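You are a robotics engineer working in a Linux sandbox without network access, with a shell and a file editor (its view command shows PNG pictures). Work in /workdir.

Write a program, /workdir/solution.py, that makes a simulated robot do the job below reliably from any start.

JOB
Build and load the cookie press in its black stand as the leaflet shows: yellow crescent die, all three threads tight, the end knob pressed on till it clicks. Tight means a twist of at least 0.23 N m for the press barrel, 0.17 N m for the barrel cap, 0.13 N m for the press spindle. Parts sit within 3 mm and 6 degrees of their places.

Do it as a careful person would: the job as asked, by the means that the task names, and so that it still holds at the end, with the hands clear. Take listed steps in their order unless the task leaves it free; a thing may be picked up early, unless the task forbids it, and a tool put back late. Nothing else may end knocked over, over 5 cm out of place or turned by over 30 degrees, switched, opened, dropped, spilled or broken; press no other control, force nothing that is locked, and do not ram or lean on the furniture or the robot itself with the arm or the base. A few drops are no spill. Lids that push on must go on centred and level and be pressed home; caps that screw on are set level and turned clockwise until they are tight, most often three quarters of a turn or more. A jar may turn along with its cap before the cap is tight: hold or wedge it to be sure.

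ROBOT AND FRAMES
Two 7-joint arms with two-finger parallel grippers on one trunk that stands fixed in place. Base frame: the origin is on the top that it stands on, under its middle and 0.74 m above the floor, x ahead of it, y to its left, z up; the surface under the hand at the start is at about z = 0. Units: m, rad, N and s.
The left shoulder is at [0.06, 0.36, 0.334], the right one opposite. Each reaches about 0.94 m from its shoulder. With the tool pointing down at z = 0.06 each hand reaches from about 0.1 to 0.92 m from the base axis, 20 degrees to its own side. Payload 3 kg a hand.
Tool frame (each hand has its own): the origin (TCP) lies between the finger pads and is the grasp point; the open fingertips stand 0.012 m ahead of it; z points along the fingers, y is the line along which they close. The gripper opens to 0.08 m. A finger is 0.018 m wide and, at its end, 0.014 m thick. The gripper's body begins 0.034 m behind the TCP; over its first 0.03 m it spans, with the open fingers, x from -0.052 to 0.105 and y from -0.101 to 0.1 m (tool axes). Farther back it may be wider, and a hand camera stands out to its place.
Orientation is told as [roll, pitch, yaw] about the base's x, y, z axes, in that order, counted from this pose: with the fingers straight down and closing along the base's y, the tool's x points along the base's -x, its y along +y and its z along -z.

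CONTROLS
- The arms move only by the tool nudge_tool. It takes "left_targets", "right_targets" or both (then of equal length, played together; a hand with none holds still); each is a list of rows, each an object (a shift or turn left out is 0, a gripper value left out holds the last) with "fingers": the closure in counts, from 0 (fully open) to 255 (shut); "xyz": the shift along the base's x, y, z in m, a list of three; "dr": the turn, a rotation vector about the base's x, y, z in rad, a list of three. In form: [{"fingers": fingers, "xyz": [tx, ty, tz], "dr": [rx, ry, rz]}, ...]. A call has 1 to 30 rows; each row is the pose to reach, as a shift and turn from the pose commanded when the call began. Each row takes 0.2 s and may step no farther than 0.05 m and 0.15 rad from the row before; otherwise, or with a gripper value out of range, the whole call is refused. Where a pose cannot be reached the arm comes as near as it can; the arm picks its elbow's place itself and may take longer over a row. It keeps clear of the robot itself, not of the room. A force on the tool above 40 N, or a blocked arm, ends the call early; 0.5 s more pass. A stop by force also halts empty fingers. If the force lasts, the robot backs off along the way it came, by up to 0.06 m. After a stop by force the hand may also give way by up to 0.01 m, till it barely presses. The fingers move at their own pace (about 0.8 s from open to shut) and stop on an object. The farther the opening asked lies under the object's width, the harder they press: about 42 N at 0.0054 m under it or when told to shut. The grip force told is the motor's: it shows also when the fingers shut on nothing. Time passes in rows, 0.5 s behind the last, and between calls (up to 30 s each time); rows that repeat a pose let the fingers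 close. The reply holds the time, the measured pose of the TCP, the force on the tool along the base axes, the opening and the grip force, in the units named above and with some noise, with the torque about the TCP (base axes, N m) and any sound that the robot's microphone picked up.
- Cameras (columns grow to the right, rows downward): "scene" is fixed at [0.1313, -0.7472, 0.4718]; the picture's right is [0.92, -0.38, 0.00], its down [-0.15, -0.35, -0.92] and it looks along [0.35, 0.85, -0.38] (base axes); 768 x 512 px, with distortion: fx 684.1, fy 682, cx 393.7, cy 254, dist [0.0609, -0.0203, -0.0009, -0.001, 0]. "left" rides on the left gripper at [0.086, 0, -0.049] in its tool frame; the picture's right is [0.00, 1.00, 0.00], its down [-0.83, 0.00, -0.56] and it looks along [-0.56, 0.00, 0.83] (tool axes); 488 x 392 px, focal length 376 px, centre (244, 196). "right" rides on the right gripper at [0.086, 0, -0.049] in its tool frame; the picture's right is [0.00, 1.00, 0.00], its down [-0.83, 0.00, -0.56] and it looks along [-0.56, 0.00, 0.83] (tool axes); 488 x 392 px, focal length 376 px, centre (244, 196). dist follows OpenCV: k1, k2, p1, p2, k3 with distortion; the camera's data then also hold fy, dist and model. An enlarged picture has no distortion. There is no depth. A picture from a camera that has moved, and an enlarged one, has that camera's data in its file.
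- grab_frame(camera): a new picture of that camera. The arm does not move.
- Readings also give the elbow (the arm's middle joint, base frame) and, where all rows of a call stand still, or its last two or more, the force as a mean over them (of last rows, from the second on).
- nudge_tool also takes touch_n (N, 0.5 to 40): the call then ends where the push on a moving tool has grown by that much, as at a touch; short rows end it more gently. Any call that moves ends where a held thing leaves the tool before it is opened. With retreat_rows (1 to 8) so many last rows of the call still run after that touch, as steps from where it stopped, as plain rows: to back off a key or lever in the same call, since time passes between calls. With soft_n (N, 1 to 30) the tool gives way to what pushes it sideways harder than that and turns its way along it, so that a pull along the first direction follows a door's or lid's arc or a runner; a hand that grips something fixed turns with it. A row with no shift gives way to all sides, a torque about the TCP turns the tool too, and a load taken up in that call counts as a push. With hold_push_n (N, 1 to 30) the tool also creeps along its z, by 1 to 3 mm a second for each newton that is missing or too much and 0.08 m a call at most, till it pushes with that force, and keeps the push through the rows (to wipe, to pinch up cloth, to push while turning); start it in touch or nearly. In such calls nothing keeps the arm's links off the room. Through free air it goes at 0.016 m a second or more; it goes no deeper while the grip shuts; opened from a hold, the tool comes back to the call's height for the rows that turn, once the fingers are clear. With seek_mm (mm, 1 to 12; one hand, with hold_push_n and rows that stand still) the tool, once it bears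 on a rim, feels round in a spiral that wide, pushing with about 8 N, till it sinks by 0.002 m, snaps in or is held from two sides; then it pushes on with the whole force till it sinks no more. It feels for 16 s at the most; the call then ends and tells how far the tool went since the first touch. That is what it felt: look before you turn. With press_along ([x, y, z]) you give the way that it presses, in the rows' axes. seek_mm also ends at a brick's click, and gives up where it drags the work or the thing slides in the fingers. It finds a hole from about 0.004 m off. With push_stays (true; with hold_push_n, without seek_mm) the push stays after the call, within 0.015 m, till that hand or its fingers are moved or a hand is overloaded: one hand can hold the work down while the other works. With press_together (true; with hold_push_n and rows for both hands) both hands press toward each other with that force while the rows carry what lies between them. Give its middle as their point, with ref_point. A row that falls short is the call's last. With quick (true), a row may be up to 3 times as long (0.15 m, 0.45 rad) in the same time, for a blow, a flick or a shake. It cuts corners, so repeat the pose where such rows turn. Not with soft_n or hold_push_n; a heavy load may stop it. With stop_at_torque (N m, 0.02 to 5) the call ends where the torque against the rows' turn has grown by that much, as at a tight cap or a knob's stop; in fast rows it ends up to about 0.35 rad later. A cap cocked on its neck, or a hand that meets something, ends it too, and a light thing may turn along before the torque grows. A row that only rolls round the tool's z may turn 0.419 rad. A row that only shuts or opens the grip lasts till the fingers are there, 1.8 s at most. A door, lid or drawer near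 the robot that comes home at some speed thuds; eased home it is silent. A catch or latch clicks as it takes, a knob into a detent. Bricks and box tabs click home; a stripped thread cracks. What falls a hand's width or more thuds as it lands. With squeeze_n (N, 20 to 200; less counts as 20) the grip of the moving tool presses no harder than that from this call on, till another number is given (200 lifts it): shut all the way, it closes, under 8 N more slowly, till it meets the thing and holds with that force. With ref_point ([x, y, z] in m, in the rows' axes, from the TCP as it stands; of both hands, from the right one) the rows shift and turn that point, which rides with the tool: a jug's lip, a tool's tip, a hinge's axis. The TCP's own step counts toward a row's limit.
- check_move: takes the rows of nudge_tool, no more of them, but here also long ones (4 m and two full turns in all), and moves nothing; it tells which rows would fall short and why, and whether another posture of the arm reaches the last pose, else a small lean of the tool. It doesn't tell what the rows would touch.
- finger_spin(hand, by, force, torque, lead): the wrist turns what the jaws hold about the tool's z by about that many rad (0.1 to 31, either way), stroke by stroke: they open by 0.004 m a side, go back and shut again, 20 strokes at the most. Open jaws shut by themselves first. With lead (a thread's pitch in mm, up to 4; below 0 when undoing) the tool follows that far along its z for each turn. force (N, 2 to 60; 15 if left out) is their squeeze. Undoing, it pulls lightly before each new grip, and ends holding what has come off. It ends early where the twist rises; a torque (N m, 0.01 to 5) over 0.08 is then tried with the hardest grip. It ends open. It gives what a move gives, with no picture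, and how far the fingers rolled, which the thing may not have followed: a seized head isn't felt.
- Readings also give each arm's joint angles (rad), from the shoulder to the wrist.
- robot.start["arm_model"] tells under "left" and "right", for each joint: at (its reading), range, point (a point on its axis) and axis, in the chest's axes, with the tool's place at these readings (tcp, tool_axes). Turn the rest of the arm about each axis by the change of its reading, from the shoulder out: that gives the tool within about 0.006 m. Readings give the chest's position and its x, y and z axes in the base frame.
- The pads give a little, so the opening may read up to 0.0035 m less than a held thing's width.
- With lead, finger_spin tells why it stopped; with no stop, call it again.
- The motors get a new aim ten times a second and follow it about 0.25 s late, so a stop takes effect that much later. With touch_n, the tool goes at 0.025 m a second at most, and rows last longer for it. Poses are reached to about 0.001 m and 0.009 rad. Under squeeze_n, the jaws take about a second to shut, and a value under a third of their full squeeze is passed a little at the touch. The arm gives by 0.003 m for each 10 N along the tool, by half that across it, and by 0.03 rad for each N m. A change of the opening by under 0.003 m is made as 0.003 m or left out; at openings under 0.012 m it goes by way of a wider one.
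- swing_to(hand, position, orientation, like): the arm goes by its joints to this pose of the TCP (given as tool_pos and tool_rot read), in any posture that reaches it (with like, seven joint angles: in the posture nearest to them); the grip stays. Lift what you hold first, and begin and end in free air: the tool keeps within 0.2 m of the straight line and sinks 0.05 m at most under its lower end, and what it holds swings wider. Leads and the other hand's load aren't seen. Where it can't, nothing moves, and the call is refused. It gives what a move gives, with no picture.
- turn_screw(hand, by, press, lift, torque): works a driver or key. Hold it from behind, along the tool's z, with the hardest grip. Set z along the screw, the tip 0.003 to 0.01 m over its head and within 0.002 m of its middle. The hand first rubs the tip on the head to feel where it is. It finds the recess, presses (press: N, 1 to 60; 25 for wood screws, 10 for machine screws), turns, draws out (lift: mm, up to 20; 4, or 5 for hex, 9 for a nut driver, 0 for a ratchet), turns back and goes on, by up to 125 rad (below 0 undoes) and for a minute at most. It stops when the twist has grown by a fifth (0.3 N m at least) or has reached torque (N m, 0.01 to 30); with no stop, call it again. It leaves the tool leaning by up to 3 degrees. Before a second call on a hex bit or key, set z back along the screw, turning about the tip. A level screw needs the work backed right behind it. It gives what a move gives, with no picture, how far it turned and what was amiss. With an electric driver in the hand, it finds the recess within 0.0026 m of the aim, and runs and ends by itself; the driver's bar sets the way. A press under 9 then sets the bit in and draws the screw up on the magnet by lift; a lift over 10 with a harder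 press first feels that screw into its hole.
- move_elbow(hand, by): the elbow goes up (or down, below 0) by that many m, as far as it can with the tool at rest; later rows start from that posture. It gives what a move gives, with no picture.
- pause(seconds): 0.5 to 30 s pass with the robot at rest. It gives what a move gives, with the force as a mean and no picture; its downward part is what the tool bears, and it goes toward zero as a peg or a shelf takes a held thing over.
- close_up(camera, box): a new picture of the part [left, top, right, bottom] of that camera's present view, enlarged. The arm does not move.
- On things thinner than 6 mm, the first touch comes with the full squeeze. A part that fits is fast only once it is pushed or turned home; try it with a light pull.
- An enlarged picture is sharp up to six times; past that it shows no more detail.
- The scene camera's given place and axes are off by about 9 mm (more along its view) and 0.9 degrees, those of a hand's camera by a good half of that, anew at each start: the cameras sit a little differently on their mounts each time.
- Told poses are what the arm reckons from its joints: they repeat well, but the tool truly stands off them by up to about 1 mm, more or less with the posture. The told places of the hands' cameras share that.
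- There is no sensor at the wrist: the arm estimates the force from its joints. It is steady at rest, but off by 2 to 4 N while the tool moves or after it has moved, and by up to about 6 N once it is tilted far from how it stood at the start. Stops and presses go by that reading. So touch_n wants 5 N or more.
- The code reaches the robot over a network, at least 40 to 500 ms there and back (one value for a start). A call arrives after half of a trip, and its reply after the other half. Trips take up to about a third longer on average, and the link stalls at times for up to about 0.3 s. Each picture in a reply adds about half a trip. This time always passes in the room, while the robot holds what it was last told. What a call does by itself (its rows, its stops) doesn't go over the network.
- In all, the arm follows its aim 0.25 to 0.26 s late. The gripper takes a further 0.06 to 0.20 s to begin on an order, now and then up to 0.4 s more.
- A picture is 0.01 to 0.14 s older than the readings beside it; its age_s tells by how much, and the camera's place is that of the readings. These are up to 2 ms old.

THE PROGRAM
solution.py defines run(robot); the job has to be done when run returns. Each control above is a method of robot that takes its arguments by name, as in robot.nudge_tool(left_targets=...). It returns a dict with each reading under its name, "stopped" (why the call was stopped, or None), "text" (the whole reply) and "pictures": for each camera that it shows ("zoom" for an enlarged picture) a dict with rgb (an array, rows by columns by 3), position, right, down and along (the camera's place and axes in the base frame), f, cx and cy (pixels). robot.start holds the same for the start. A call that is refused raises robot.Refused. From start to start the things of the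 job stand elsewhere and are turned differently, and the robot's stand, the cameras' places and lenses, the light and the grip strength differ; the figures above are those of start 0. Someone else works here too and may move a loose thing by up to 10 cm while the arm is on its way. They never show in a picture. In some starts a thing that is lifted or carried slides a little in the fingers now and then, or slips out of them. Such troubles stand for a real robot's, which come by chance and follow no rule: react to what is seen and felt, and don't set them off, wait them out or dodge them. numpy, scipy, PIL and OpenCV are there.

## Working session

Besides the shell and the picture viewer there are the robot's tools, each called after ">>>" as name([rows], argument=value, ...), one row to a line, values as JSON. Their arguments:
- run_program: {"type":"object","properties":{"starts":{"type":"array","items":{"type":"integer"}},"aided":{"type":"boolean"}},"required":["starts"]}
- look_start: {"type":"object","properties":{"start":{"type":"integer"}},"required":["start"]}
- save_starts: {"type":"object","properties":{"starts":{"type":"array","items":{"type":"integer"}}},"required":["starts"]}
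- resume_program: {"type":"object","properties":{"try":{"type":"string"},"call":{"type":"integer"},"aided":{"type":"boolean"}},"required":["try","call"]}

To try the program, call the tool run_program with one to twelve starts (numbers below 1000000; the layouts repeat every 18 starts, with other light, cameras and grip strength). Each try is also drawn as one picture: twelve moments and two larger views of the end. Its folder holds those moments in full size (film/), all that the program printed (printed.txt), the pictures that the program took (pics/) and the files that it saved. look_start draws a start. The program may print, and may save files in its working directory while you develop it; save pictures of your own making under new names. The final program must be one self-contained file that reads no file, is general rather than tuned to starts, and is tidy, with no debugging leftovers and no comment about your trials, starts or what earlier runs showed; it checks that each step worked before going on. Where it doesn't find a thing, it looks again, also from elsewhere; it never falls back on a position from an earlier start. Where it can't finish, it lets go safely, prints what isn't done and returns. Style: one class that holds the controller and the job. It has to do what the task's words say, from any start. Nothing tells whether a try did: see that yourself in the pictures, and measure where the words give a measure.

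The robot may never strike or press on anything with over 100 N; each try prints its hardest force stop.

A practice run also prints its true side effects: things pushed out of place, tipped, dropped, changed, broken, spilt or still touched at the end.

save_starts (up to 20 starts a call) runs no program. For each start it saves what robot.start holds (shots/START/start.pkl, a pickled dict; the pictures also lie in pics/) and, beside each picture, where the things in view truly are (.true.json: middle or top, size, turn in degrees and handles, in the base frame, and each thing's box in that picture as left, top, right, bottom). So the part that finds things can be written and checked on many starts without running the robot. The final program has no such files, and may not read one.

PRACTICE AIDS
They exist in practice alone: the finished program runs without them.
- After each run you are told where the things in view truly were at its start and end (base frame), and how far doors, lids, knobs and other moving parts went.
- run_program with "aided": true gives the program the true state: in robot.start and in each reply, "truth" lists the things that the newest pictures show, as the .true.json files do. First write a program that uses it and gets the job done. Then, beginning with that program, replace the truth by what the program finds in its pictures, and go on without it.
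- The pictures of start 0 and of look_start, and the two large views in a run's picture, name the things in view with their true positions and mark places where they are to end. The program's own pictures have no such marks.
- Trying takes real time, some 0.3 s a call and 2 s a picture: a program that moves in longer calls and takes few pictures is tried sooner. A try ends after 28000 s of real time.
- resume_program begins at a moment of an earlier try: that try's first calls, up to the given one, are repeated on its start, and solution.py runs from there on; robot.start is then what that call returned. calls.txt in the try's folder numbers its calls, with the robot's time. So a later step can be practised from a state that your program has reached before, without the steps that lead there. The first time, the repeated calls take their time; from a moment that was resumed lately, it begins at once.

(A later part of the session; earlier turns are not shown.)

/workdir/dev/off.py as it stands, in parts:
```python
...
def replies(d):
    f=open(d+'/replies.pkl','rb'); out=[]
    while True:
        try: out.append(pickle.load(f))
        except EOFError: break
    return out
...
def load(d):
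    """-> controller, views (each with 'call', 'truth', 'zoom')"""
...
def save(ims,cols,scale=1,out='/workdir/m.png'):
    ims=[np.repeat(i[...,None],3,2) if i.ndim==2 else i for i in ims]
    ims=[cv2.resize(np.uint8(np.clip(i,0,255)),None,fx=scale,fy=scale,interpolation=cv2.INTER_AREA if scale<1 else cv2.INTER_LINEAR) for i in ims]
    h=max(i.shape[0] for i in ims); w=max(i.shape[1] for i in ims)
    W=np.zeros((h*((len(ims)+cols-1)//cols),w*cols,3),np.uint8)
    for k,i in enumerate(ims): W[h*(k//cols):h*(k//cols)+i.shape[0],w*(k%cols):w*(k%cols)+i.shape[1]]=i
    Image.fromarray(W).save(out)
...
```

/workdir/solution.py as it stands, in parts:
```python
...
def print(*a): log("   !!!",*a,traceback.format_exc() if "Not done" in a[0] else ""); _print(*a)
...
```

>>> run_program(starts=[205,223], aided=true)

```text
start 205: the program ran to its end; ended at 1245 s after 513 calls; force stops 0; side effects: none; picture: runs/053_start205/film.png
truly, at the start (base frame, m): nose ring middle [0.373, 0.123, 0.018], turned -27.0 degrees; crescent die middle [0.268, 0.217, 0.018], turned -98.0 degrees; dough log middle [0.443, 0.201, 0.017], turned 82.0 degrees; press piston middle [0.303, -0.085, 0.024], turned 95.0 degrees; cross handle middle [0.244, -0.268, 0.015], turned 64.0 degrees; press barrel middle [0.365, 0.289, 0.056], turned -98.0 degrees; barrel cap middle [0.401, -0.15, 0.023], turned 58.0 degrees; press spindle middle [0.36, -0.31, 0.063], turned -90.0 degrees; end knob middle [0.219, -0.167, 0.009], turned -179.0 degrees; cookie press leaflet middle [0.598, 0.065, 0.133], turned -84.0 degrees; thumb nut middle [0.46, 0.37, 0.008], turned -90.0 degrees; spindle board middle [0.32, -0.225, 0.019], turned -90.0 degrees; die board middle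 [0.313, 0.211, 0.008], turned -98.0 degrees; upper bearing block middle [0.393, 0.405, 0.019], turned -90.0 degrees; star die middle [0.281, 0.301, 0.018], turned -98.0 degrees; flower die middle [0.256, 0.133, 0.018], turned -98.0 degrees
truly, at the end (base frame, m): nose ring middle [0.33, -0.02, 0.016], turned 30.0 degrees; crescent die middle [0.33, -0.02, 0.011], turned -99.0 degrees; dough log middle [0.33, -0.02, 0.039], turned -15.0 degrees; press piston middle [0.33, -0.021, 0.085], turned 93.0 degrees; cross handle middle [0.33, -0.02, 0.198], turned 122.0 degrees; press barrel middle [0.33, -0.02, 0.06], turned -122.0 degrees; barrel cap middle [0.33, -0.02, 0.112], turned 64.0 degrees; press spindle middle [0.33, -0.02, 0.16], turned -178.0 degrees; end knob middle [0.33, -0.02, 0.214], turned -127.0 degrees
The press is built and loaded.

start 223: the program ran to its end; ended at 1321 s after 524 calls; force stops 0; side effects: none; picture: runs/053_start223/film.png
truly, at the start (base frame, m): nose ring middle [0.373, 0.123, 0.018], turned -27.0 degrees; crescent die middle [0.268, 0.217, 0.018], turned -98.0 degrees; dough log middle [0.443, 0.201, 0.017], turned 82.0 degrees; press piston middle [0.303, -0.085, 0.024], turned 95.0 degrees; cross handle middle [0.244, -0.268, 0.015], turned 64.0 degrees; press barrel middle [0.365, 0.289, 0.056], turned -98.0 degrees; barrel cap middle [0.401, -0.15, 0.023], turned 58.0 degrees; press spindle middle [0.36, -0.31, 0.063], turned -90.0 degrees; end knob middle [0.219, -0.167, 0.009], turned -179.0 degrees; cookie press leaflet middle [0.598, 0.065, 0.133], turned -84.0 degrees; spindle board middle [0.32, -0.225, 0.019], turned -90.0 degrees; thumb nut middle [0.46, 0.37, 0.008],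 turned -90.0 degrees; die board middle [0.313, 0.211, 0.008], turned -98.0 degrees; upper bearing block middle [0.393, 0.405, 0.019], turned -90.0 degrees; flower die middle [0.256, 0.133, 0.018], turned -98.0 degrees; star die middle [0.281, 0.301, 0.018], turned -98.0 degrees
truly, at the end (base frame, m): nose ring middle [0.33, -0.02, 0.016], turned 30.0 degrees; crescent die middle [0.33, -0.02, 0.011], turned -85.0 degrees; dough log middle [0.331, -0.019, 0.039], turned -21.0 degrees; press piston middle [0.33, -0.019, 0.085], turned 159.0 degrees; cross handle middle [0.33, -0.019, 0.198], turned 78.0 degrees; press barrel middle [0.33, -0.02, 0.06], turned -120.0 degrees; barrel cap middle [0.33, -0.02, 0.112], turned 58.0 degrees; press spindle middle [0.33, -0.02, 0.16], turned -162.0 degrees; end knob middle [0.33, -0.02, 0.214], turned -128.0 degrees
The press is built and loaded.
```

```bash
cd /workdir && cp dev/old/solution_052.py solution.py && grep -E "approach|put_down|in_the_way" runs/053_start205/log.txt | cut -c1-150; python - <<'E'
import glob,json,numpy as np
for run in ('052_start205',):
    d='runs/'+run; files=iter(sorted(f for f in glob.glob(d+'/pics/*.png') if '/000_' not in f))
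    out=[];t0=0
    for l in open(d+'/calls.txt'):
        w=l.split(); t=float(w[1]); 
        if w[3] in('close_up','grab_frame'):
            f=next(files); j=json.load(open(f[:-3]+'json')); j=j.get('camera',j) if isinstance(j.get('camera'),dict) else j
            out.append('P%s(%d,%d,%d)'%(w[0],*np.array(j['position'])*100))
        else: out.append(w[3][0]+('%d'%(t-t0) if w[3][0]=='s' else ''))
        t0=t
    print(' '.join(out[60:]))
E
```

```text
  78  142 approach right tool [0.3725 0.1230 0.0288 t0.0 y-176.6] grip [0.0 0.0 21.0 | 0.0 0.0 90.0] direct True 
 119  216 approach right tool [0.2679 0.2173 0.0254 t0.0 y90.0] grip [-0.0 0.0 9.5 | 0.0 0.0 30.0] direct True 
 151  276 approach right tool [0.3646 0.2890 0.0882 t0.0 y150.0] grip [0.0 0.0 80.0 | 0.0 0.0 -30.0] direct True 
 188  429 approach right tool [0.4363 0.2017 0.0222 t39.3 y-6.6] grip [21.4 0.0 25.0 | -43.9 0.0 -90.0] direct False 
 215  464 put_down done 
 257  536 approach right tool [0.3138 0.2115 0.0532 t0.0 y60.1] grip [0.0 0.0 44.0 | 0.0 0.0 -120.0] direct True 
 303  616 approach left tool [0.3041 -0.0832 0.0428 t14.3 y-76.5] grip [16.0 0.0 34.7 | -28.6 -0.0 -83.3] direct False 
 323  641 put_down done 
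 333  670 approach left tool [0.1958 -0.0117 0.0386 t0.0 y-74.4] grip [0.0 -0.0 39.0 | 0.0 0.0 -90.0] direct True 
 373  755 approach left tool [0.4014 -0.1500 0.0260 t0.0 y34.9] grip [0.0 -0.0 18.0 | 0.0 0.0 105.0] direct True 
 405  915 approach left tool [0.3601 -0.3101 0.0927 t0.0 y135.8] grip [-0.0 -0.0 85.0 | 0.0 0.0 -15.0] direct True 
 444 1102 approach left tool [0.2440 -0.2681 0.0224 t0.0 y64.3] grip [0.0 0.0 14.0 | 0.0 0.0 180.0] direct True 
 484 1196 approach left tool [0.2176 -0.1675 0.0152 t10.0 y7.1] grip [-1.6 -0.0 15.9 | 9.9 0.0 -149.6] direct True (5s)
P61(26,-2,25) s2 P63(33,-13,23) s3 P65(44,-2,23) s2 s2 s2 s1 P70(33,8,23) s31 P72(37,23,23) s4 P74(42,2,23) s3 P76(22,3,18) n s1 n P80(28,11,12) n P82(28,11,10) n n p n p s2 n n p P92(28,-9,9) n n p n n s3 s2 s1 s2 s2 P103(32,9,22) s4 P105(50,-1,18) s13 s2 s2 s2 s1 s2 P112(32,11,23) s3 P114(15,21,23) s6 P116(35,36,18) n s1 s1 P120(32,31,23) s4 P122(26,10,23) s3 P124(15,21,23) s3 s2 P127(33,-35,60) s1 P129(21,-27,54) s1 P131(15,-19,52) s3 P133(33,-11,60) s1 P135(21,-4,54) s1 P137(25,4,62) s2 s1 s2 P141(33,60,59) s1 P143(25,51,62) s1 P145(21,44,53) s1 P147(34,36,59) s2 P149(16,28,51) s1 P151(21,20,54) s26 s2 s1 P155(20,10,23) s6 P157(32,30,23) s4 P159(34,5,18) n s2 s0 n P164(28,17,15) n P166(28,16,12) n n p n p s1 s2 n p P176(31,-7,12) n n p n n s2 P183(27,-11,22) s3 P185(47,-10,18) s5 P187(25,10,27) s3 P189(46,11,22) s3 P191(37,29,27) n s1 n P195(36,26,19) n P197(37,26,16) n n p n p s3 n p P206(41,-4,16) n n p f f n n s2 P215(27,-11,27) s3 P217(47,-10,22) s10 P219(38,10,23) s3 P221(29,28,18) s7 P223(54,25,23) n s3 n P227(43,20,15) n P229(45,19,13) n n n p p p p p p n p p p s2 s2 p p p P248(25,6,5) n n n n s4 P254(12,3,26) s4 P256(29,15,19) s2 s2 s2 s2 P261(23,-7,19) s19 s2 n s2 s2 s1 n P269(28,8,8) n P271(27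,8,6) n n n p p p p p p n p p p s2 p p p P289(27,7,8) n n n n n s5 P296(16,-1,25) s5 P298(33,10,18) s2 s2 s3 s2 P303(26,-12,18) s16 s3 n s2 s2 s1 n n P312(16,5,15) n P314(15,4,13) n n n p p p p p p n p p p s2 s4 p p p P333(36,-24,6) n n n n n s4 s3 s2 P342(16,-18,24) s6 P344(37,-24,24) s2 P346(27,-35,20) n s1 n P350(26,-27,15) n n P353(26,-27,12) n n n p p p p p p n p p p s1 s1 n n p p p P374(39,-8,21) n n p p p n n s7 P383(23,-7,24) s7 P385(41,-16,20) s3 P387(30,-25,19) s7 P389(18,-8,23) s4 P391(40,-2,23) n s2 n n n P397(29,-2,15) n P399(28,-2,13) n n p n p s2 s1 p P408(15,0,16) n n n n n s1 P415(15,-2,25) s6 P417(28,-17,18) s3 s2 s2 s2 P422(34,5,18) s8 s2 s3 s2 s3 n P429(26,-7,13) n P431(26,-8,11) n n p n p s1 s1 n p P441(41,-4,20) n n p n n s2 s1 s1 s2 s2 s2 s2 P454(27,-11,29) s3 P456(47,-10,25) s5 s1 s3 s2 P461(30,-20,23) s7 P463(48,-29,19) s3 P465(49,-9,23) n s1 n P469(46,-8,12) n P471(46,-8,10) n n p n p s1 n p P480(38,4,18) n n n n p f f n n s3 P491(23,-7,32) s7 P493(41,-16,27) s11 P495(26,-36,27) s5 P497(47,-30,27) s4 P499(27,-16,22) n s2 n P503(27,-33,19) n P505(27,-33,16) n n p n p s2 n p P514(24,-4,27) n n p f f n n s3 P523(23,-7,37) s3 s2 s1 s1 P528(41,-16,32) s7 s1 s2 s2 s2 P534(30,-36,22) s4 P536(24,-15,22) s3 P538(41,-26,18) n s2 n n n P544(28,-19,12) n n P547(28,-19,9) n n p n p s2 n p P556(33,6,29) n n p n n s4 P563(23,-7,40) s2 s2 s1 s1 P568(41,-16,36) s18 s1 s2 s2 s1 P574(11,-11,21) s5 P576(27,-26,21) s2 s1 P579(36,-8,17) n s1 s2 n n n P586(28,-16,12) n P588(28,-16,10) n n p n p s2 s1 n n p P599(36,4,30) n n p n n n s4 P607(23,-7,42) s2 s3 s1 s1 P612(41,-16,38) s3 s1
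```

```bash
cd /workdir && cat > dev/mont.py <<'E'
import sys,glob
from PIL import Image,ImageDraw
def bycall(run):
    d='/workdir/runs/'+run; files=iter(sorted(f for f in glob.glob(d+'/pics/*.png') if '/000_' not in f))
    return {int(l.split()[0]):next(files) for l in open(d+'/calls.txt') if l.split()[3] in('close_up','grab_frame')}
if __name__=='__main__':
    B=bycall(sys.argv[1]); ims=[]
    for c in map(int,sys.argv[2:]):
        im=Image.open(B[c]).convert('RGB').resize((350,280)); ImageDraw.Draw(im).text((4,4),str(c),fill=(0,255,255)); ims.append(im)
    W=Image.new('RGB',(1400,280*((len(ims)+3)//4)))
    for k,i in enumerate(ims): W.paste(i,(350*(k%4),280*(k//4)))
    W.save('/workdir/m.png')
E
cat > dev/seq.py <<'E'
import sys,json,numpy as np
from mont import bycall
run=sys.argv[1]; B=bycall(run); out=[];t0=0
for l in open('/workdir/runs/'+run+'/calls.txt'):
    w=l.split(); t=float(w[1])
    if int(w[0]) in B:
        j=json.load(open(B[int(w[0])][:-3]+'json')); j=j.get('camera',j) if isinstance(j.get('camera'),dict) else j
        out.append('P%s'%w[0]+('(%d,%d,%d)'%(*np.array(j['position'])*100,) if len(sys.argv)>2 else ''))
    else: out.append(w[3][0])
    t0=t
print(''.join(o if len(o)==1 else ' '+o+' ' for o in out[60:]))
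E
python dev/mont.py 052_start205 112 114 116 120 122 124 248 254 289 296 333 374; python dev/seq.py 052_start223
```

```text
 P61 s P63 s P65 ssss P70 s P72 s P74 s P76 s P78 nsn P82 nn P85 nnpnpsnp P94 nnnpnnsssss P106 s P108 ssssss P115 s P117 s P119 nsn P123 nn P126 nnpnpssnnp P137 nnpnns P144 s P146 s P148 s P150 s P152 nsn P156 n P158 nnpnpsnp P167 nnpffnns P176 s P178 s P180 s P182 ss P185 nsssn P191 n P193 nnnppppppnpppssppp P212 nnnnns P219 s P221 s P223 s P225 s P227 s P229 s P231 s P233 s P235 sss P239 s P241 s P243 s P245 s P247 s P249 sss P253 s P255 s P257 sn P260 n P262 nnnppppppnpppsnnppp P282 nnpppnns P291 s P293 s P295 s P297 sssss P303 nsnnn P309 n P311 nnpnpssp P320 nnnnns P327 s P329 ssss P334 sssssssn P343 nnn P347 nnpnpssnnp P358 nnpnnsssss P369 s P371 ssss P376 s P378 s P380 nsn P384 n P386 nnpnpsnp P395 nnpffnns P404 s P406 s P408 s P410 s P412 nsn P416 nnn P420 nnpnpsnp P429 nnpffnns P438 ssss P443 sssss P449 s P451 s P453 nsn P457 n P459 nnpnpsnp P468 nnpnns P475 ssss P480 sssss P486 s P488 s P490 nsnnn P496 nnn P500 nnpnpssnp P510 nnnpnnns P519 ssss P524 ss
```

View /workdir/m.png

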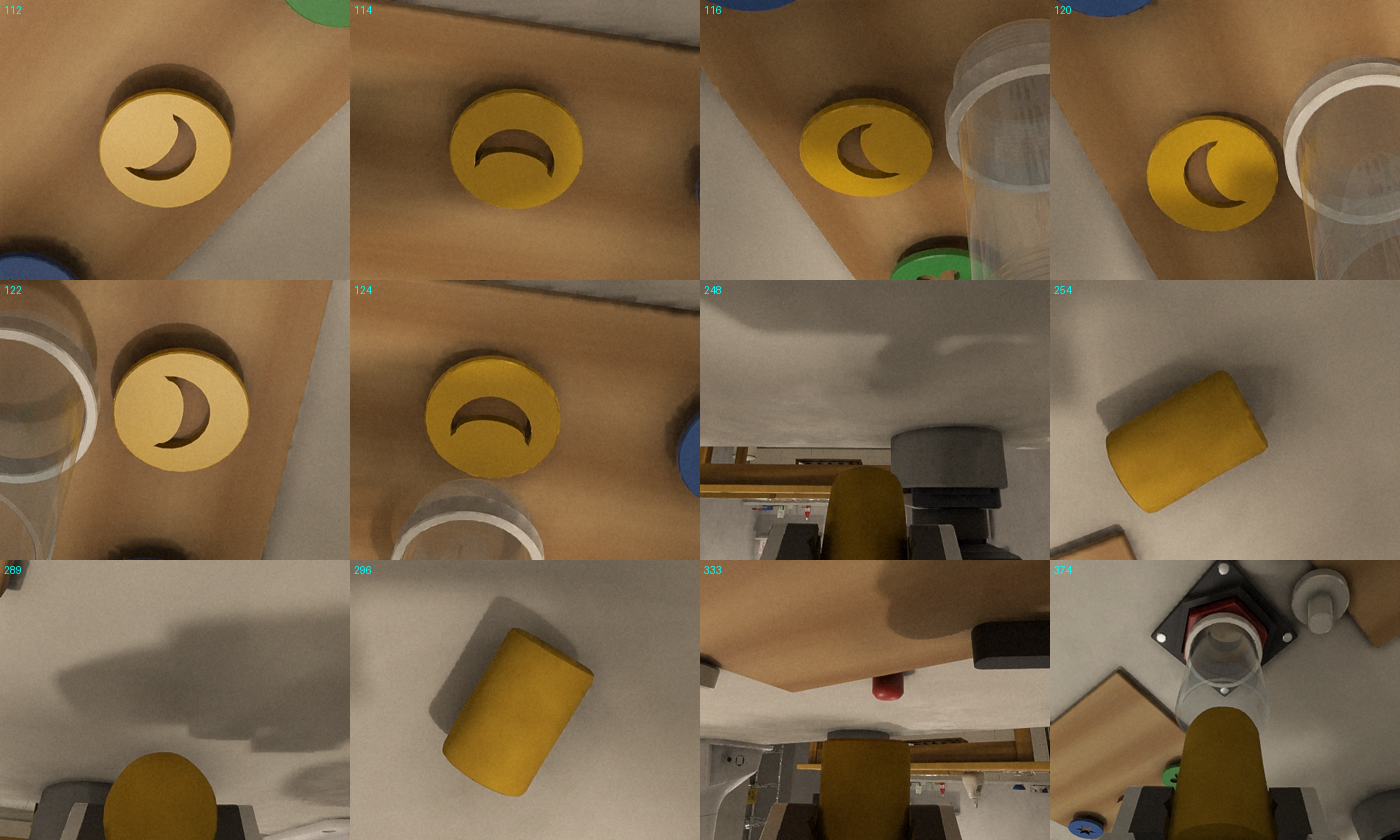

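```bash
cd /workdir && cat > /tmp/d.py <<'E'
import pickle,glob,numpy as np
def load(p):
    f=open(p,'rb'); R=[]
    while True:
        try: R.append(pickle.load(f))
        except Exception: return R
for p in sorted(glob.glob('runs/*/replies.pkl')):
    R=load(p)
    if not R or not isinstance(R[0][2],dict) or 'truth' not in R[0][2]: continue
    seq=[];bar=None
    for i,(n,k,r) in enumerate(R):
        if not isinstance(r,dict): continue
        for t in r.get('truth',[]):
            if t['name']=='dough log': seq.append((i,n,np.array(t['centre']),t.get('tilt')))
    hi=[s for s in seq if s[2][2]>.09]
    if not hi: continue
    after=[s for s in seq if s[0]>hi[-1][0] and abs(s[2][2]-.039)<.003]
    if not after: continue
    c=after[0][2]; st=np.array([round((c[0]-.03)/.05)*.05+.03,round((c[1]-.03)/.05)*.05+.03,0])
    f=lambda s:'%d %s t%s'%(s[0],((s[2]-st)*1e3).round(1),s[3])
    print(p[5:-12],'|',f(hi[-1]),'|',f(after[0]),'|',f(after[-1]))
E
python /tmp/d.py
```

```text
018_start2 | 304 [  1.   0. 105.] t4 | 305 [ 1.  3. 39.] t0 | 542 [-0.  1. 39.] t0
018_start7 | 275 [  1.   0. 104.] t174 | 276 [ 3.  0. 39.] t180 | 556 [ 2.  0. 39.] t180
023_start10 | 290 [ -1.   0. 104.] t0 | 291 [-1.  0. 39.] t0 | 814 [ 1.  0. 39.] t0
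023_start11 | 313 [  1.   0. 104.] t180 | 314 [ 2.  1. 39.] t180 | 768 [ 2.  3. 39.] t180
024_start1 | 299 [  1.   0. 104.] t0 | 300 [ 1.  0. 39.] t0 | 594 [ 1.  1. 39.] t0
024_start10 | 261 [  0.   0. 106.] t1 | 262 [ 0.  0. 39.] t0 | 471 [ 2. -1. 39.] t0
024_start4 | 239 [  0.   1. 104.] t1 | 240 [ 0.  1. 39.] t0 | 415 [ 0.  0. 39.] t0
024_start5 | 318 [ -0.   1. 103.] t0 | 319 [ 1.  0. 39.] t0 | 598 [ 1.  1. 39.] t0
025_start12 | 292 [  0.   1. 105.] t0 | 293 [-2.  1. 39.] t0 | 507 [-2.  1. 39.] t0
025_start15 | 299 [  1.   0. 104.] t0 | 300 [ 1.  1. 39.] t0 | 901 [ 1.  0. 39.] t0
027_start14 | 285 [  0.   0. 104.] t0 | 286 [ 0.  0. 39.] t0 | 674 [ 0. -1. 39.] t0
027_start16 | 438 [ -0.  -1. 104.] t1 | 439 [-2. -2. 39.] t0 | 677 [-1. -2. 39.] t0
027_start6 | 309 [  1.   0. 105.] t1 | 310 [ 1.  0. 39.] t0 | 554 [-2. -1. 39.] t0
027_start9 | 379 [ -1.   0. 104.] t0 | 380 [-1.  0. 39.] t0 | 643 [ 2. -1. 39.] t0
028_start19 | 349 [ -0.   1. 105.] t0 | 350 [-0.  1. 39.] t0 | 738 [-0.  1. 39.] t0
028_start21 | 238 [  1.   0. 105.] t1 | 239 [ 0.  2. 39.] t0 | 466 [ 2.  1. 39.] t0
028_start26 | 277 [ -1.   0. 104.] t0 | 278 [-1.  0. 39.] t0 | 507 [ 2. -1. 39.] t0
028_start28 | 328 [  0.   0. 104.] t0 | 329 [ 1.  0. 39.] t0 | 566 [ 0.  0. 39.] t0
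028_start31 | 537 [ -0.   1. 104.] t180 | 538 [-0.  1. 39.] t180 | 819 [-0. -2. 39.] t180
028_start34 | 387 [ -0.   0. 105.] t0 | 388 [-1.  0. 39.] t0 | 637 [-0.  1. 39.] t0
028_start35 | 413 [  1.   0. 103.] t0 | 414 [ 1.  0. 39.] t0 | 606 [-0.  0. 39.] t0
029_start20 | 327 [ -0.   0. 104.] t0 | 328 [ 1.  0. 39.] t0 | 524 [ 1.  0. 39.] t0
029_start22 | 251 [  1.   0. 104.] t0 | 252 [ 0.  1. 39.] t0 | 426 [ 0.  1. 39.] t0
029_start23 | 271 [  1.   0. 104.] t0 | 272 [ 1.  0. 39.] t0 | 481 [-0.  2. 39.] t0
029_start25 | 298 [ -1.   1. 104.] t180 | 299 [-1.  1. 39.] t180 | 509 [-0.  0. 39.] t180
029_start30 | 407 [  0.   0. 103.] t0 | 408 [ 0.  0. 39.] t0 | 611 [ 0.  0. 39.] t0
029_start33 | 367 [  0.   1. 104.] t0 | 368 [ 0. -2. 39.] t0 | 594 [ 0. -1. 39.] t0
029_start52 | 304 [ -0.   1. 104.] t0 | 305 [-0.  0. 39.] t0 | 538 [-0.  0. 39.] t0
030_start29 | 516 [ -1.   0. 105.] t180 | 517 [ 0.  0. 39.] t180 | 801 [-1. -1. 39.] t180
030_start32 | 534 [  0.   0. 104.] t0 | 535 [ 2.  0. 39.] t0 | 780 [ 2.  0. 39.] t0
030_start34 | 464 [ -0.   0. 104.] t0 | 465 [-2.  1. 39.] t0 | 928 [-2.  1. 39.] t0
031_start36 | 300 [ -1.  -1. 105.] t0 | 301 [-0.  0. 39.] t0 | 655 [-0. -1. 39.] t0
031_start38 | 295 [ -0.   2. 104.] t0 | 296 [-0.  2. 39.] t0 | 608 [-2. -1. 39.] t0
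031_start40 | 244 [  0.   1. 104.] t0 | 245 [ 0.  1. 39.] t0 | 959 [ 0.  1. 39.] t0
031_start41 | 293 [ -0.   1. 104.] t1 | 294 [-1.  1. 39.] t0 | 993 [-1.  2. 39.] t0
034_start42 | 322 [ -0.   1. 104.] t1 | 323 [-0.  1. 39.] t0 | 515 [ 2.  1. 39.] t0
034_start43 | 307 [ -0.   0. 104.] t180 | 308 [-0.  0. 39.] t180 | 528 [-1.  1. 39.] t180
034_start45 | 399 [  0.   0. 104.] t0 | 400 [ 0.  0. 39.] t0 | 635 [-1.  0. 39.] t0
034_start46 | 265 [  0.   0. 103.] t0 | 266 [-2.  1. 39.] t0 | 489 [ 0.  1. 39.] t0
034_start47 | 392 [  1.   1. 103.] t179 | 393 [ 0.  1. 39.] t180 | 641 [ 1.  0. 39.] t180
034_start49 | 326 [ -0.   1. 103.] t179 | 327 [-2. -1. 39.] t180 | 560 [-1. -2. 39.] t180
034_start50 | 603 [  0.   0. 105.] t0 | 604 [ 0.  0. 39.] t0 | 815 [ 1.  0. 39.] t0
036_start108 | 278 [ -0.   0. 105.] t0 | 279 [-1. -1. 39.] t0 | 482 [-0.  0. 39.] t0
036_start109 | 372 [ -0.   0. 104.] t0 | 373 [-0.  0. 39.] t0 | 671 [ 2.  0. 39.] t0
036_start112 | 268 [  0.   0. 104.] t0 | 269 [ 0.  0. 39.] t0 | 455 [ 0.  0. 39.] t0
036_start113 | 285 [ -0.   1. 104.] t0 | 286 [-0.  1. 39.] t0 | 692 [-0.  1. 39.] t0
036_start114 | 283 [  1.   0. 104.] t0 | 284 [ 1.  0. 39.] t0 | 545 [ 2.  0. 39.] t0
036_start115 | 286 [ -1.   0. 103.] t180 | 287 [ 1. -1. 39.] t180 | 511 [ 3. -1. 39.] t180
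036_start116 | 270 [  0.   0. 104.] t0 | 271 [ 0.  0. 39.] t0 | 493 [ 1.  0. 39.] t0
036_start117 | 333 [  0.   0. 104.] t0 | 334 [ 0.  0. 39.] t0 | 599 [ 2.  1. 39.] t0
036_start121 | 453 [ -0.   0. 104.] t180 | 454 [-0.  0. 39.] t180 | 715 [-1.  1. 39.] t180
036_start124 | 287 [ -0.   0. 105.] t0 | 288 [-0.  0. 39.] t0 | 526 [-2. -2. 39.] t0
036_start125 | 237 [ -0.   1. 104.] t0 | 238 [-0.  1. 39.] t0 | 434 [-0.  1. 39.] t0
036_start129 | 237 [  0.   0. 105.] t0 | 238 [ 0.  0. 39.] t0 | 512 [ 0.  0. 39.] t0
037_start112 | 255 [  0.   0. 104.] t0 | 256 [ 0.  0. 39.] t0 | 443 [ 0. -1. 39.] t0
037_start113 | 282 [ -0.   1. 104.] t1 | 283 [ 1.  1. 39.] t0 | 506 [ 2. -1. 39.] t0
037_start118 | 380 [  1.   0. 104.] t0 | 381 [ 1. -1. 39.] t0 | 845 [ 1. -1. 39.] t0
037_start119 | 307 [  0.   0. 103.] t180 | 308 [ 1.  0. 39.] t180 | 553 [ 1.  0. 39.] t180
037_start120 | 319 [  0.   1. 105.] t1 | 320 [ 0. -2. 39.] t0 | 530 [ 1. -2. 39.] t0
037_start122 | 283 [  0.   0. 104.] t0 | 284 [ 0.  0. 39.] t0 | 482 [ 0. -1. 39.] t0
037_start123 | 312 [  0.   1. 105.] t0 | 313 [ 0.  1. 39.] t0 | 559 [-1. -1. 39.] t0
037_start126 | 375 [  1.   0. 104.] t1 | 376 [-0.  0. 39.] t0 | 586 [-1. -3. 39.] t0
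037_start127 | 286 [ -1.   0. 104.] t0 | 287 [-1.  0. 39.] t0 | 523 [-1.  1. 39.] t0
037_start128 | 516 [  1.  -1. 103.] t0 | 517 [-0.  0. 39.] t0 | 658 [-2.  1. 39.] t0
037_start131 | 284 [ -0.   0. 105.] t0 | 285 [-0.  0. 39.] t0 | 502 [ 1.  0. 39.] t0
037_start139 | 384 [ -0.   0. 103.] t179 | 385 [-0.  0. 39.] t180 | 634 [-2. -1. 39.] t180
042_start117 | 296 [  0.   0. 104.] t0 | 297 [ 2.  0. 39.] t0 | 504 [ 2.  0. 39.] t0
042_start152 | 340 [ -1.   0. 103.] t1 | 341 [ 0.  0. 39.] t0 | 620 [-1.  1. 39.] t0
042_start153 | 407 [  1.   0. 104.] t0 | 408 [ 1.  0. 39.] t0 | 616 [ 2.  0. 39.] t0
043_start140 | 371 [  1.   0. 104.] t1 | 372 [ 2. -1. 39.] t0 | 821 [ 2. -1. 39.] t0
043_start154 | 351 [ -1.  -1. 104.] t0 | 352 [-1.  0. 39.] t0 | 824 [ 1. -2. 39.] t0
043_start171 | 294 [  0.   0. 104.] t0 | 295 [ 0.  0. 39.] t0 | 508 [-2.  1. 39.] t0
053_start205 | 285 [ -0.   0. 103.] t179 | 286 [-0.  0. 39.] t180 | 513 [-0.  0. 39.] t180
053_start223 | 287 [ -0.   0. 104.] t179 | 288 [-0.  0. 39.] t180 | 524 [ 1.  1. 39.] t180
```

```bash
cd /workdir && cat > /tmp/d2.py <<'E'
import pickle,glob,numpy as np
def load(p):
    f=open(p,'rb'); R=[]
    while True:
        try: R.append(pickle.load(f))
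        except Exception: return R
for run in '023_start11 036_start115 037_start126 036_start124 028_start26 027_start6 027_start9 037_start139 036_start117 043_start171 037_start128 042_start117 036_start112'.split():
    R=load('runs/%s/replies.pkl'%run); last=None; out=[]; st=None; pp=None; prev=None
    for i,(n,k,r) in enumerate(R):
        if not isinstance(r,dict): continue
        T={t['name']:t for t in r.get('truth',[])}
        if 'press piston' in T: prev,pp=pp,(np.array(T['press piston']['centre']),T['press piston'].get('tilt'))
        if 'dough log' in T:
            c=np.array(T['dough log']['centre'])
            if abs(c[2]-.039)<.002:
                st=np.array([round((c[0]-.03)/.05)*.05+.03,round((c[1]-.03)/.05)*.05+.03,0])
                d=((c-st)*1e3).round().astype(int)[:2].tolist()
                if np.abs(d).max()<6 and d!=last:
                    g=lambda p:'%st%s'%(((p[0]-st)*1e3).round().astype(int).tolist(),p[1]) if p and np.abs(p[0]-st)[:2].max()<.01 else '-'
                    out.append('%d %s %s y%s (p %s>%s)'%(i,n[:5],d,T['dough log'].get('yaw'),g(prev),g(pp))); last=d
    print(run,' | '.join(out))
E
python /tmp/d2.py
```

```text
023_start11 314 nudge [2, 1] y-22.0 (p ->-) | 380 nudge [2, 0] y-22.0 (p [0, 0, 85]t0>[0, 0, 85]t0) | 382 finge [1, 0] y-25.0 (p [0, 0, 85]t0>[0, 0, 85]t0) | 383 finge [1, 2] y-23.0 (p [0, 0, 85]t0>[0, 0, 85]t0) | 422 nudge [2, 2] y-23.0 (p [0, 0, 85]t0>[0, 0, 85]t0) | 424 finge [1, 2] y-25.0 (p [0, 0, 85]t0>[0, 0, 85]t0) | 425 finge [2, 2] y-22.0 (p [0, 0, 85]t0>[0, 0, 85]t0) | 739 swing [1, 4] y-23.0 (p [0, 0, 85]t0>[0, 3, 85]t2) | 740 swing [1, 3] y-23.0 (p [0, 3, 85]t2>[0, 1, 85]t0) | 757 nudge [1, 2] y-23.0 (p [0, 1, 85]t0>[0, 1, 85]t0) | 759 nudge [2, 3] y-23.0 (p [0, 1, 85]t0>[1, 1, 85]t1)
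036_start115 287 nudge [1, -1] y-22.0 (p ->-) | 393 nudge [2, -1] y-22.0 (p [0, 0, 85]t0>[1, -1, 85]t0) | 395 finge [1, -2] y-25.0 (p [1, -1, 85]t0>[1, -1, 85]t0) | 396 finge [2, -1] y-24.0 (p [1, -1, 85]t0>[0, 0, 85]t0) | 501 nudge [3, -1] y-25.0 (p [0, 0, 84]t0>[0, 0, 84]t0)
037_start126 376 nudge [0, 0] y163.0 (p ->-) | 465 nudge [1, 0] y162.0 (p [0, 0, 85]t0>[1, 1, 85]t0) | 467 finge [0, -3] y162.0 (p [1, 1, 85]t0>[0, 0, 85]t0) | 468 finge [-1, -3] y163.0 (p [0, 0, 85]t0>[0, 0, 85]t0) | 507 nudge [-1, -2] y163.0 (p [0, 0, 85]t0>[0, 0, 85]t0) | 578 nudge [0, -3] y163.0 (p [0, 1, 85]t0>[1, 0, 85]t1) | 579 nudge [-1, -3] y163.0 (p [1, 0, 85]t1>[0, 0, 85]t0)
036_start124 288 nudge [0, 0] y-13.0 (p ->-) | 322 nudge [-1, 0] y-13.0 (p [0, 0, 105]t1>[0, 0, 85]t0) | 361 nudge [0, 0] y-13.0 (p [0, 0, 85]t0>[1, 0, 85]t0) | 363 finge [-2, -2] y-12.0 (p [1, 0, 85]t0>[0, -1, 85]t0) | 404 nudge [-1, -1] y-10.0 (p [0, 0, 85]t0>[0, 0, 85]t0) | 406 finge [-2, -1] y-13.0 (p [0, 0, 85]t0>[0, 0, 85]t0) | 408 finge [-2, -2] y-13.0 (p [0, 0, 85]t0>[0, 0, 85]t0) | 439 nudge [-2, -1] y-13.0 (p [0, 0, 85]t0>[0, 0, 85]t0) | 517 nudge [-1, -1] y-13.0 (p [0, 0, 84]t0>[0, 0, 84]t0) | 518 nudge [-1, -2] y-12.0 (p [0, 0, 84]t0>[0, 0, 85]t0) | 519 nudge [-2, -2] y-11.0 (p [0, 0, 85]t0>[0, 0, 85]t0)
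028_start26 278 nudge [-1, 0] y159.0 (p ->-) | 313 nudge [0, 0] y159.0 (p [1, 0, 135]t0>[1, 0, 104]t0) | 358 finge [1, -1] y156.0 (p [0, 0, 85]t0>[0, 0, 85]t0) | 397 nudge [2, -1] y158.0 (p [0, 0, 85]t0>[0, -1, 85]t0)
027_start6 310 nudge [1, 0] y-177.0 (p ->-) | 386 nudge [0, -1] y-178.0 (p [0, 0, 85]t0>[0, -1, 85]t0) | 388 finge [-2, -1] y-178.0 (p [0, -1, 85]t0>[-1, 0, 85]t0)
027_start9 380 nudge [-1, 0] y-119.0 (p ->-) | 415 nudge [0, 1] y-120.0 (p [0, 1, 117]t0>[0, 1, 102]t0) | 462 nudge [-2, 0] y-120.0 (p [0, 1, 85]t0>[-1, 0, 85]t0) | 464 finge [2, 0] y-124.0 (p [-1, 0, 85]t0>[0, 0, 85]t0) | 504 nudge [1, -1] y-122.0 (p [-1, 0, 85]t0>[-1, 0, 85]t0) | 506 finge [2, -1] y-124.0 (p [-1, 0, 85]t0>[0, 0, 85]t0) | 507 finge [1, 0] y-121.0 (p [0, 0, 85]t0>[-1, 0, 85]t0) | 635 nudge [2, -1] y-121.0 (p [-1, 0, 85]t0>[0, 0, 85]t0)
037_start139 385 nudge [0, 0] y65.0 (p ->-) | 420 nudge [0, -1] y65.0 (p [1, 1, 103]t0>[0, -1, 85]t0) | 498 finge [-2, -1] y61.0 (p [0, -1, 85]t0>[1, 0, 85]t0)
036_start117 334 nudge [0, 0] y-145.0 (p ->-) | 417 nudge [0, 1] y-145.0 (p [0, 0, 134]t1>[0, 0, 103]t1) | 464 nudge [1, 1] y-145.0 (p [0, 0, 85]t0>[1, 0, 85]t0) | 507 nudge [2, 1] y-145.0 (p [0, 1, 85]t0>[1, 0, 85]t0) | 509 finge [1, 1] y-147.0 (p [1, 0, 85]t0>[0, 1, 85]t0) | 591 nudge [2, 1] y-147.0 (p [0, 1, 85]t0>[1, 0, 85]t0)
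043_start171 295 nudge [0, 0] y-134.0 (p ->-) | 374 nudge [-2, 1] y-134.0 (p [0, 0, 85]t0>[-1, 1, 85]t0) | 416 finge [-2, 2] y-133.0 (p [0, 1, 85]t0>[0, 1, 85]t0) | 496 nudge [-2, 1] y-133.0 (p [0, 1, 85]t0>[0, 0, 85]t0)
037_start128 517 nudge [0, 0] y74.0 (p ->-) | 588 finge [-1, 1] y71.0 (p [1, 0, 85]t1>[0, 0, 85]t0) | 589 finge [-2, 1] y73.0 (p [0, 0, 85]t0>[0, 0, 85]t0)
042_start117 297 nudge [2, 0] y-153.0 (p ->-) | 412 finge [2, 1] y-153.0 (p [-1, -1, 85]t0>[-1, 0, 85]t0) | 492 pause [2, 0] y-153.0 (p [0, -1, 84]t0>[0, -1, 85]t0) | 493 nudge [3, 0] y-153.0 (p [0, -1, 85]t0>[0, -1, 84]t1) | 494 nudge [2, 0] y-153.0 (p [0, -1, 84]t1>[0, -1, 85]t0)
036_start112 269 nudge [0, 0] y21.0 (p ->-) | 371 finge [0, 1] y19.0 (p [0, 0, 85]t0>[0, 0, 85]t0) | 430 swing [0, 0] y20.0 (p [0, 0, 85]t0>[0, 0, 85]t0)
```

```bash
cd /workdir && cmp solution.py dev/old/solution_052.py && echo same
```

```text
same
```

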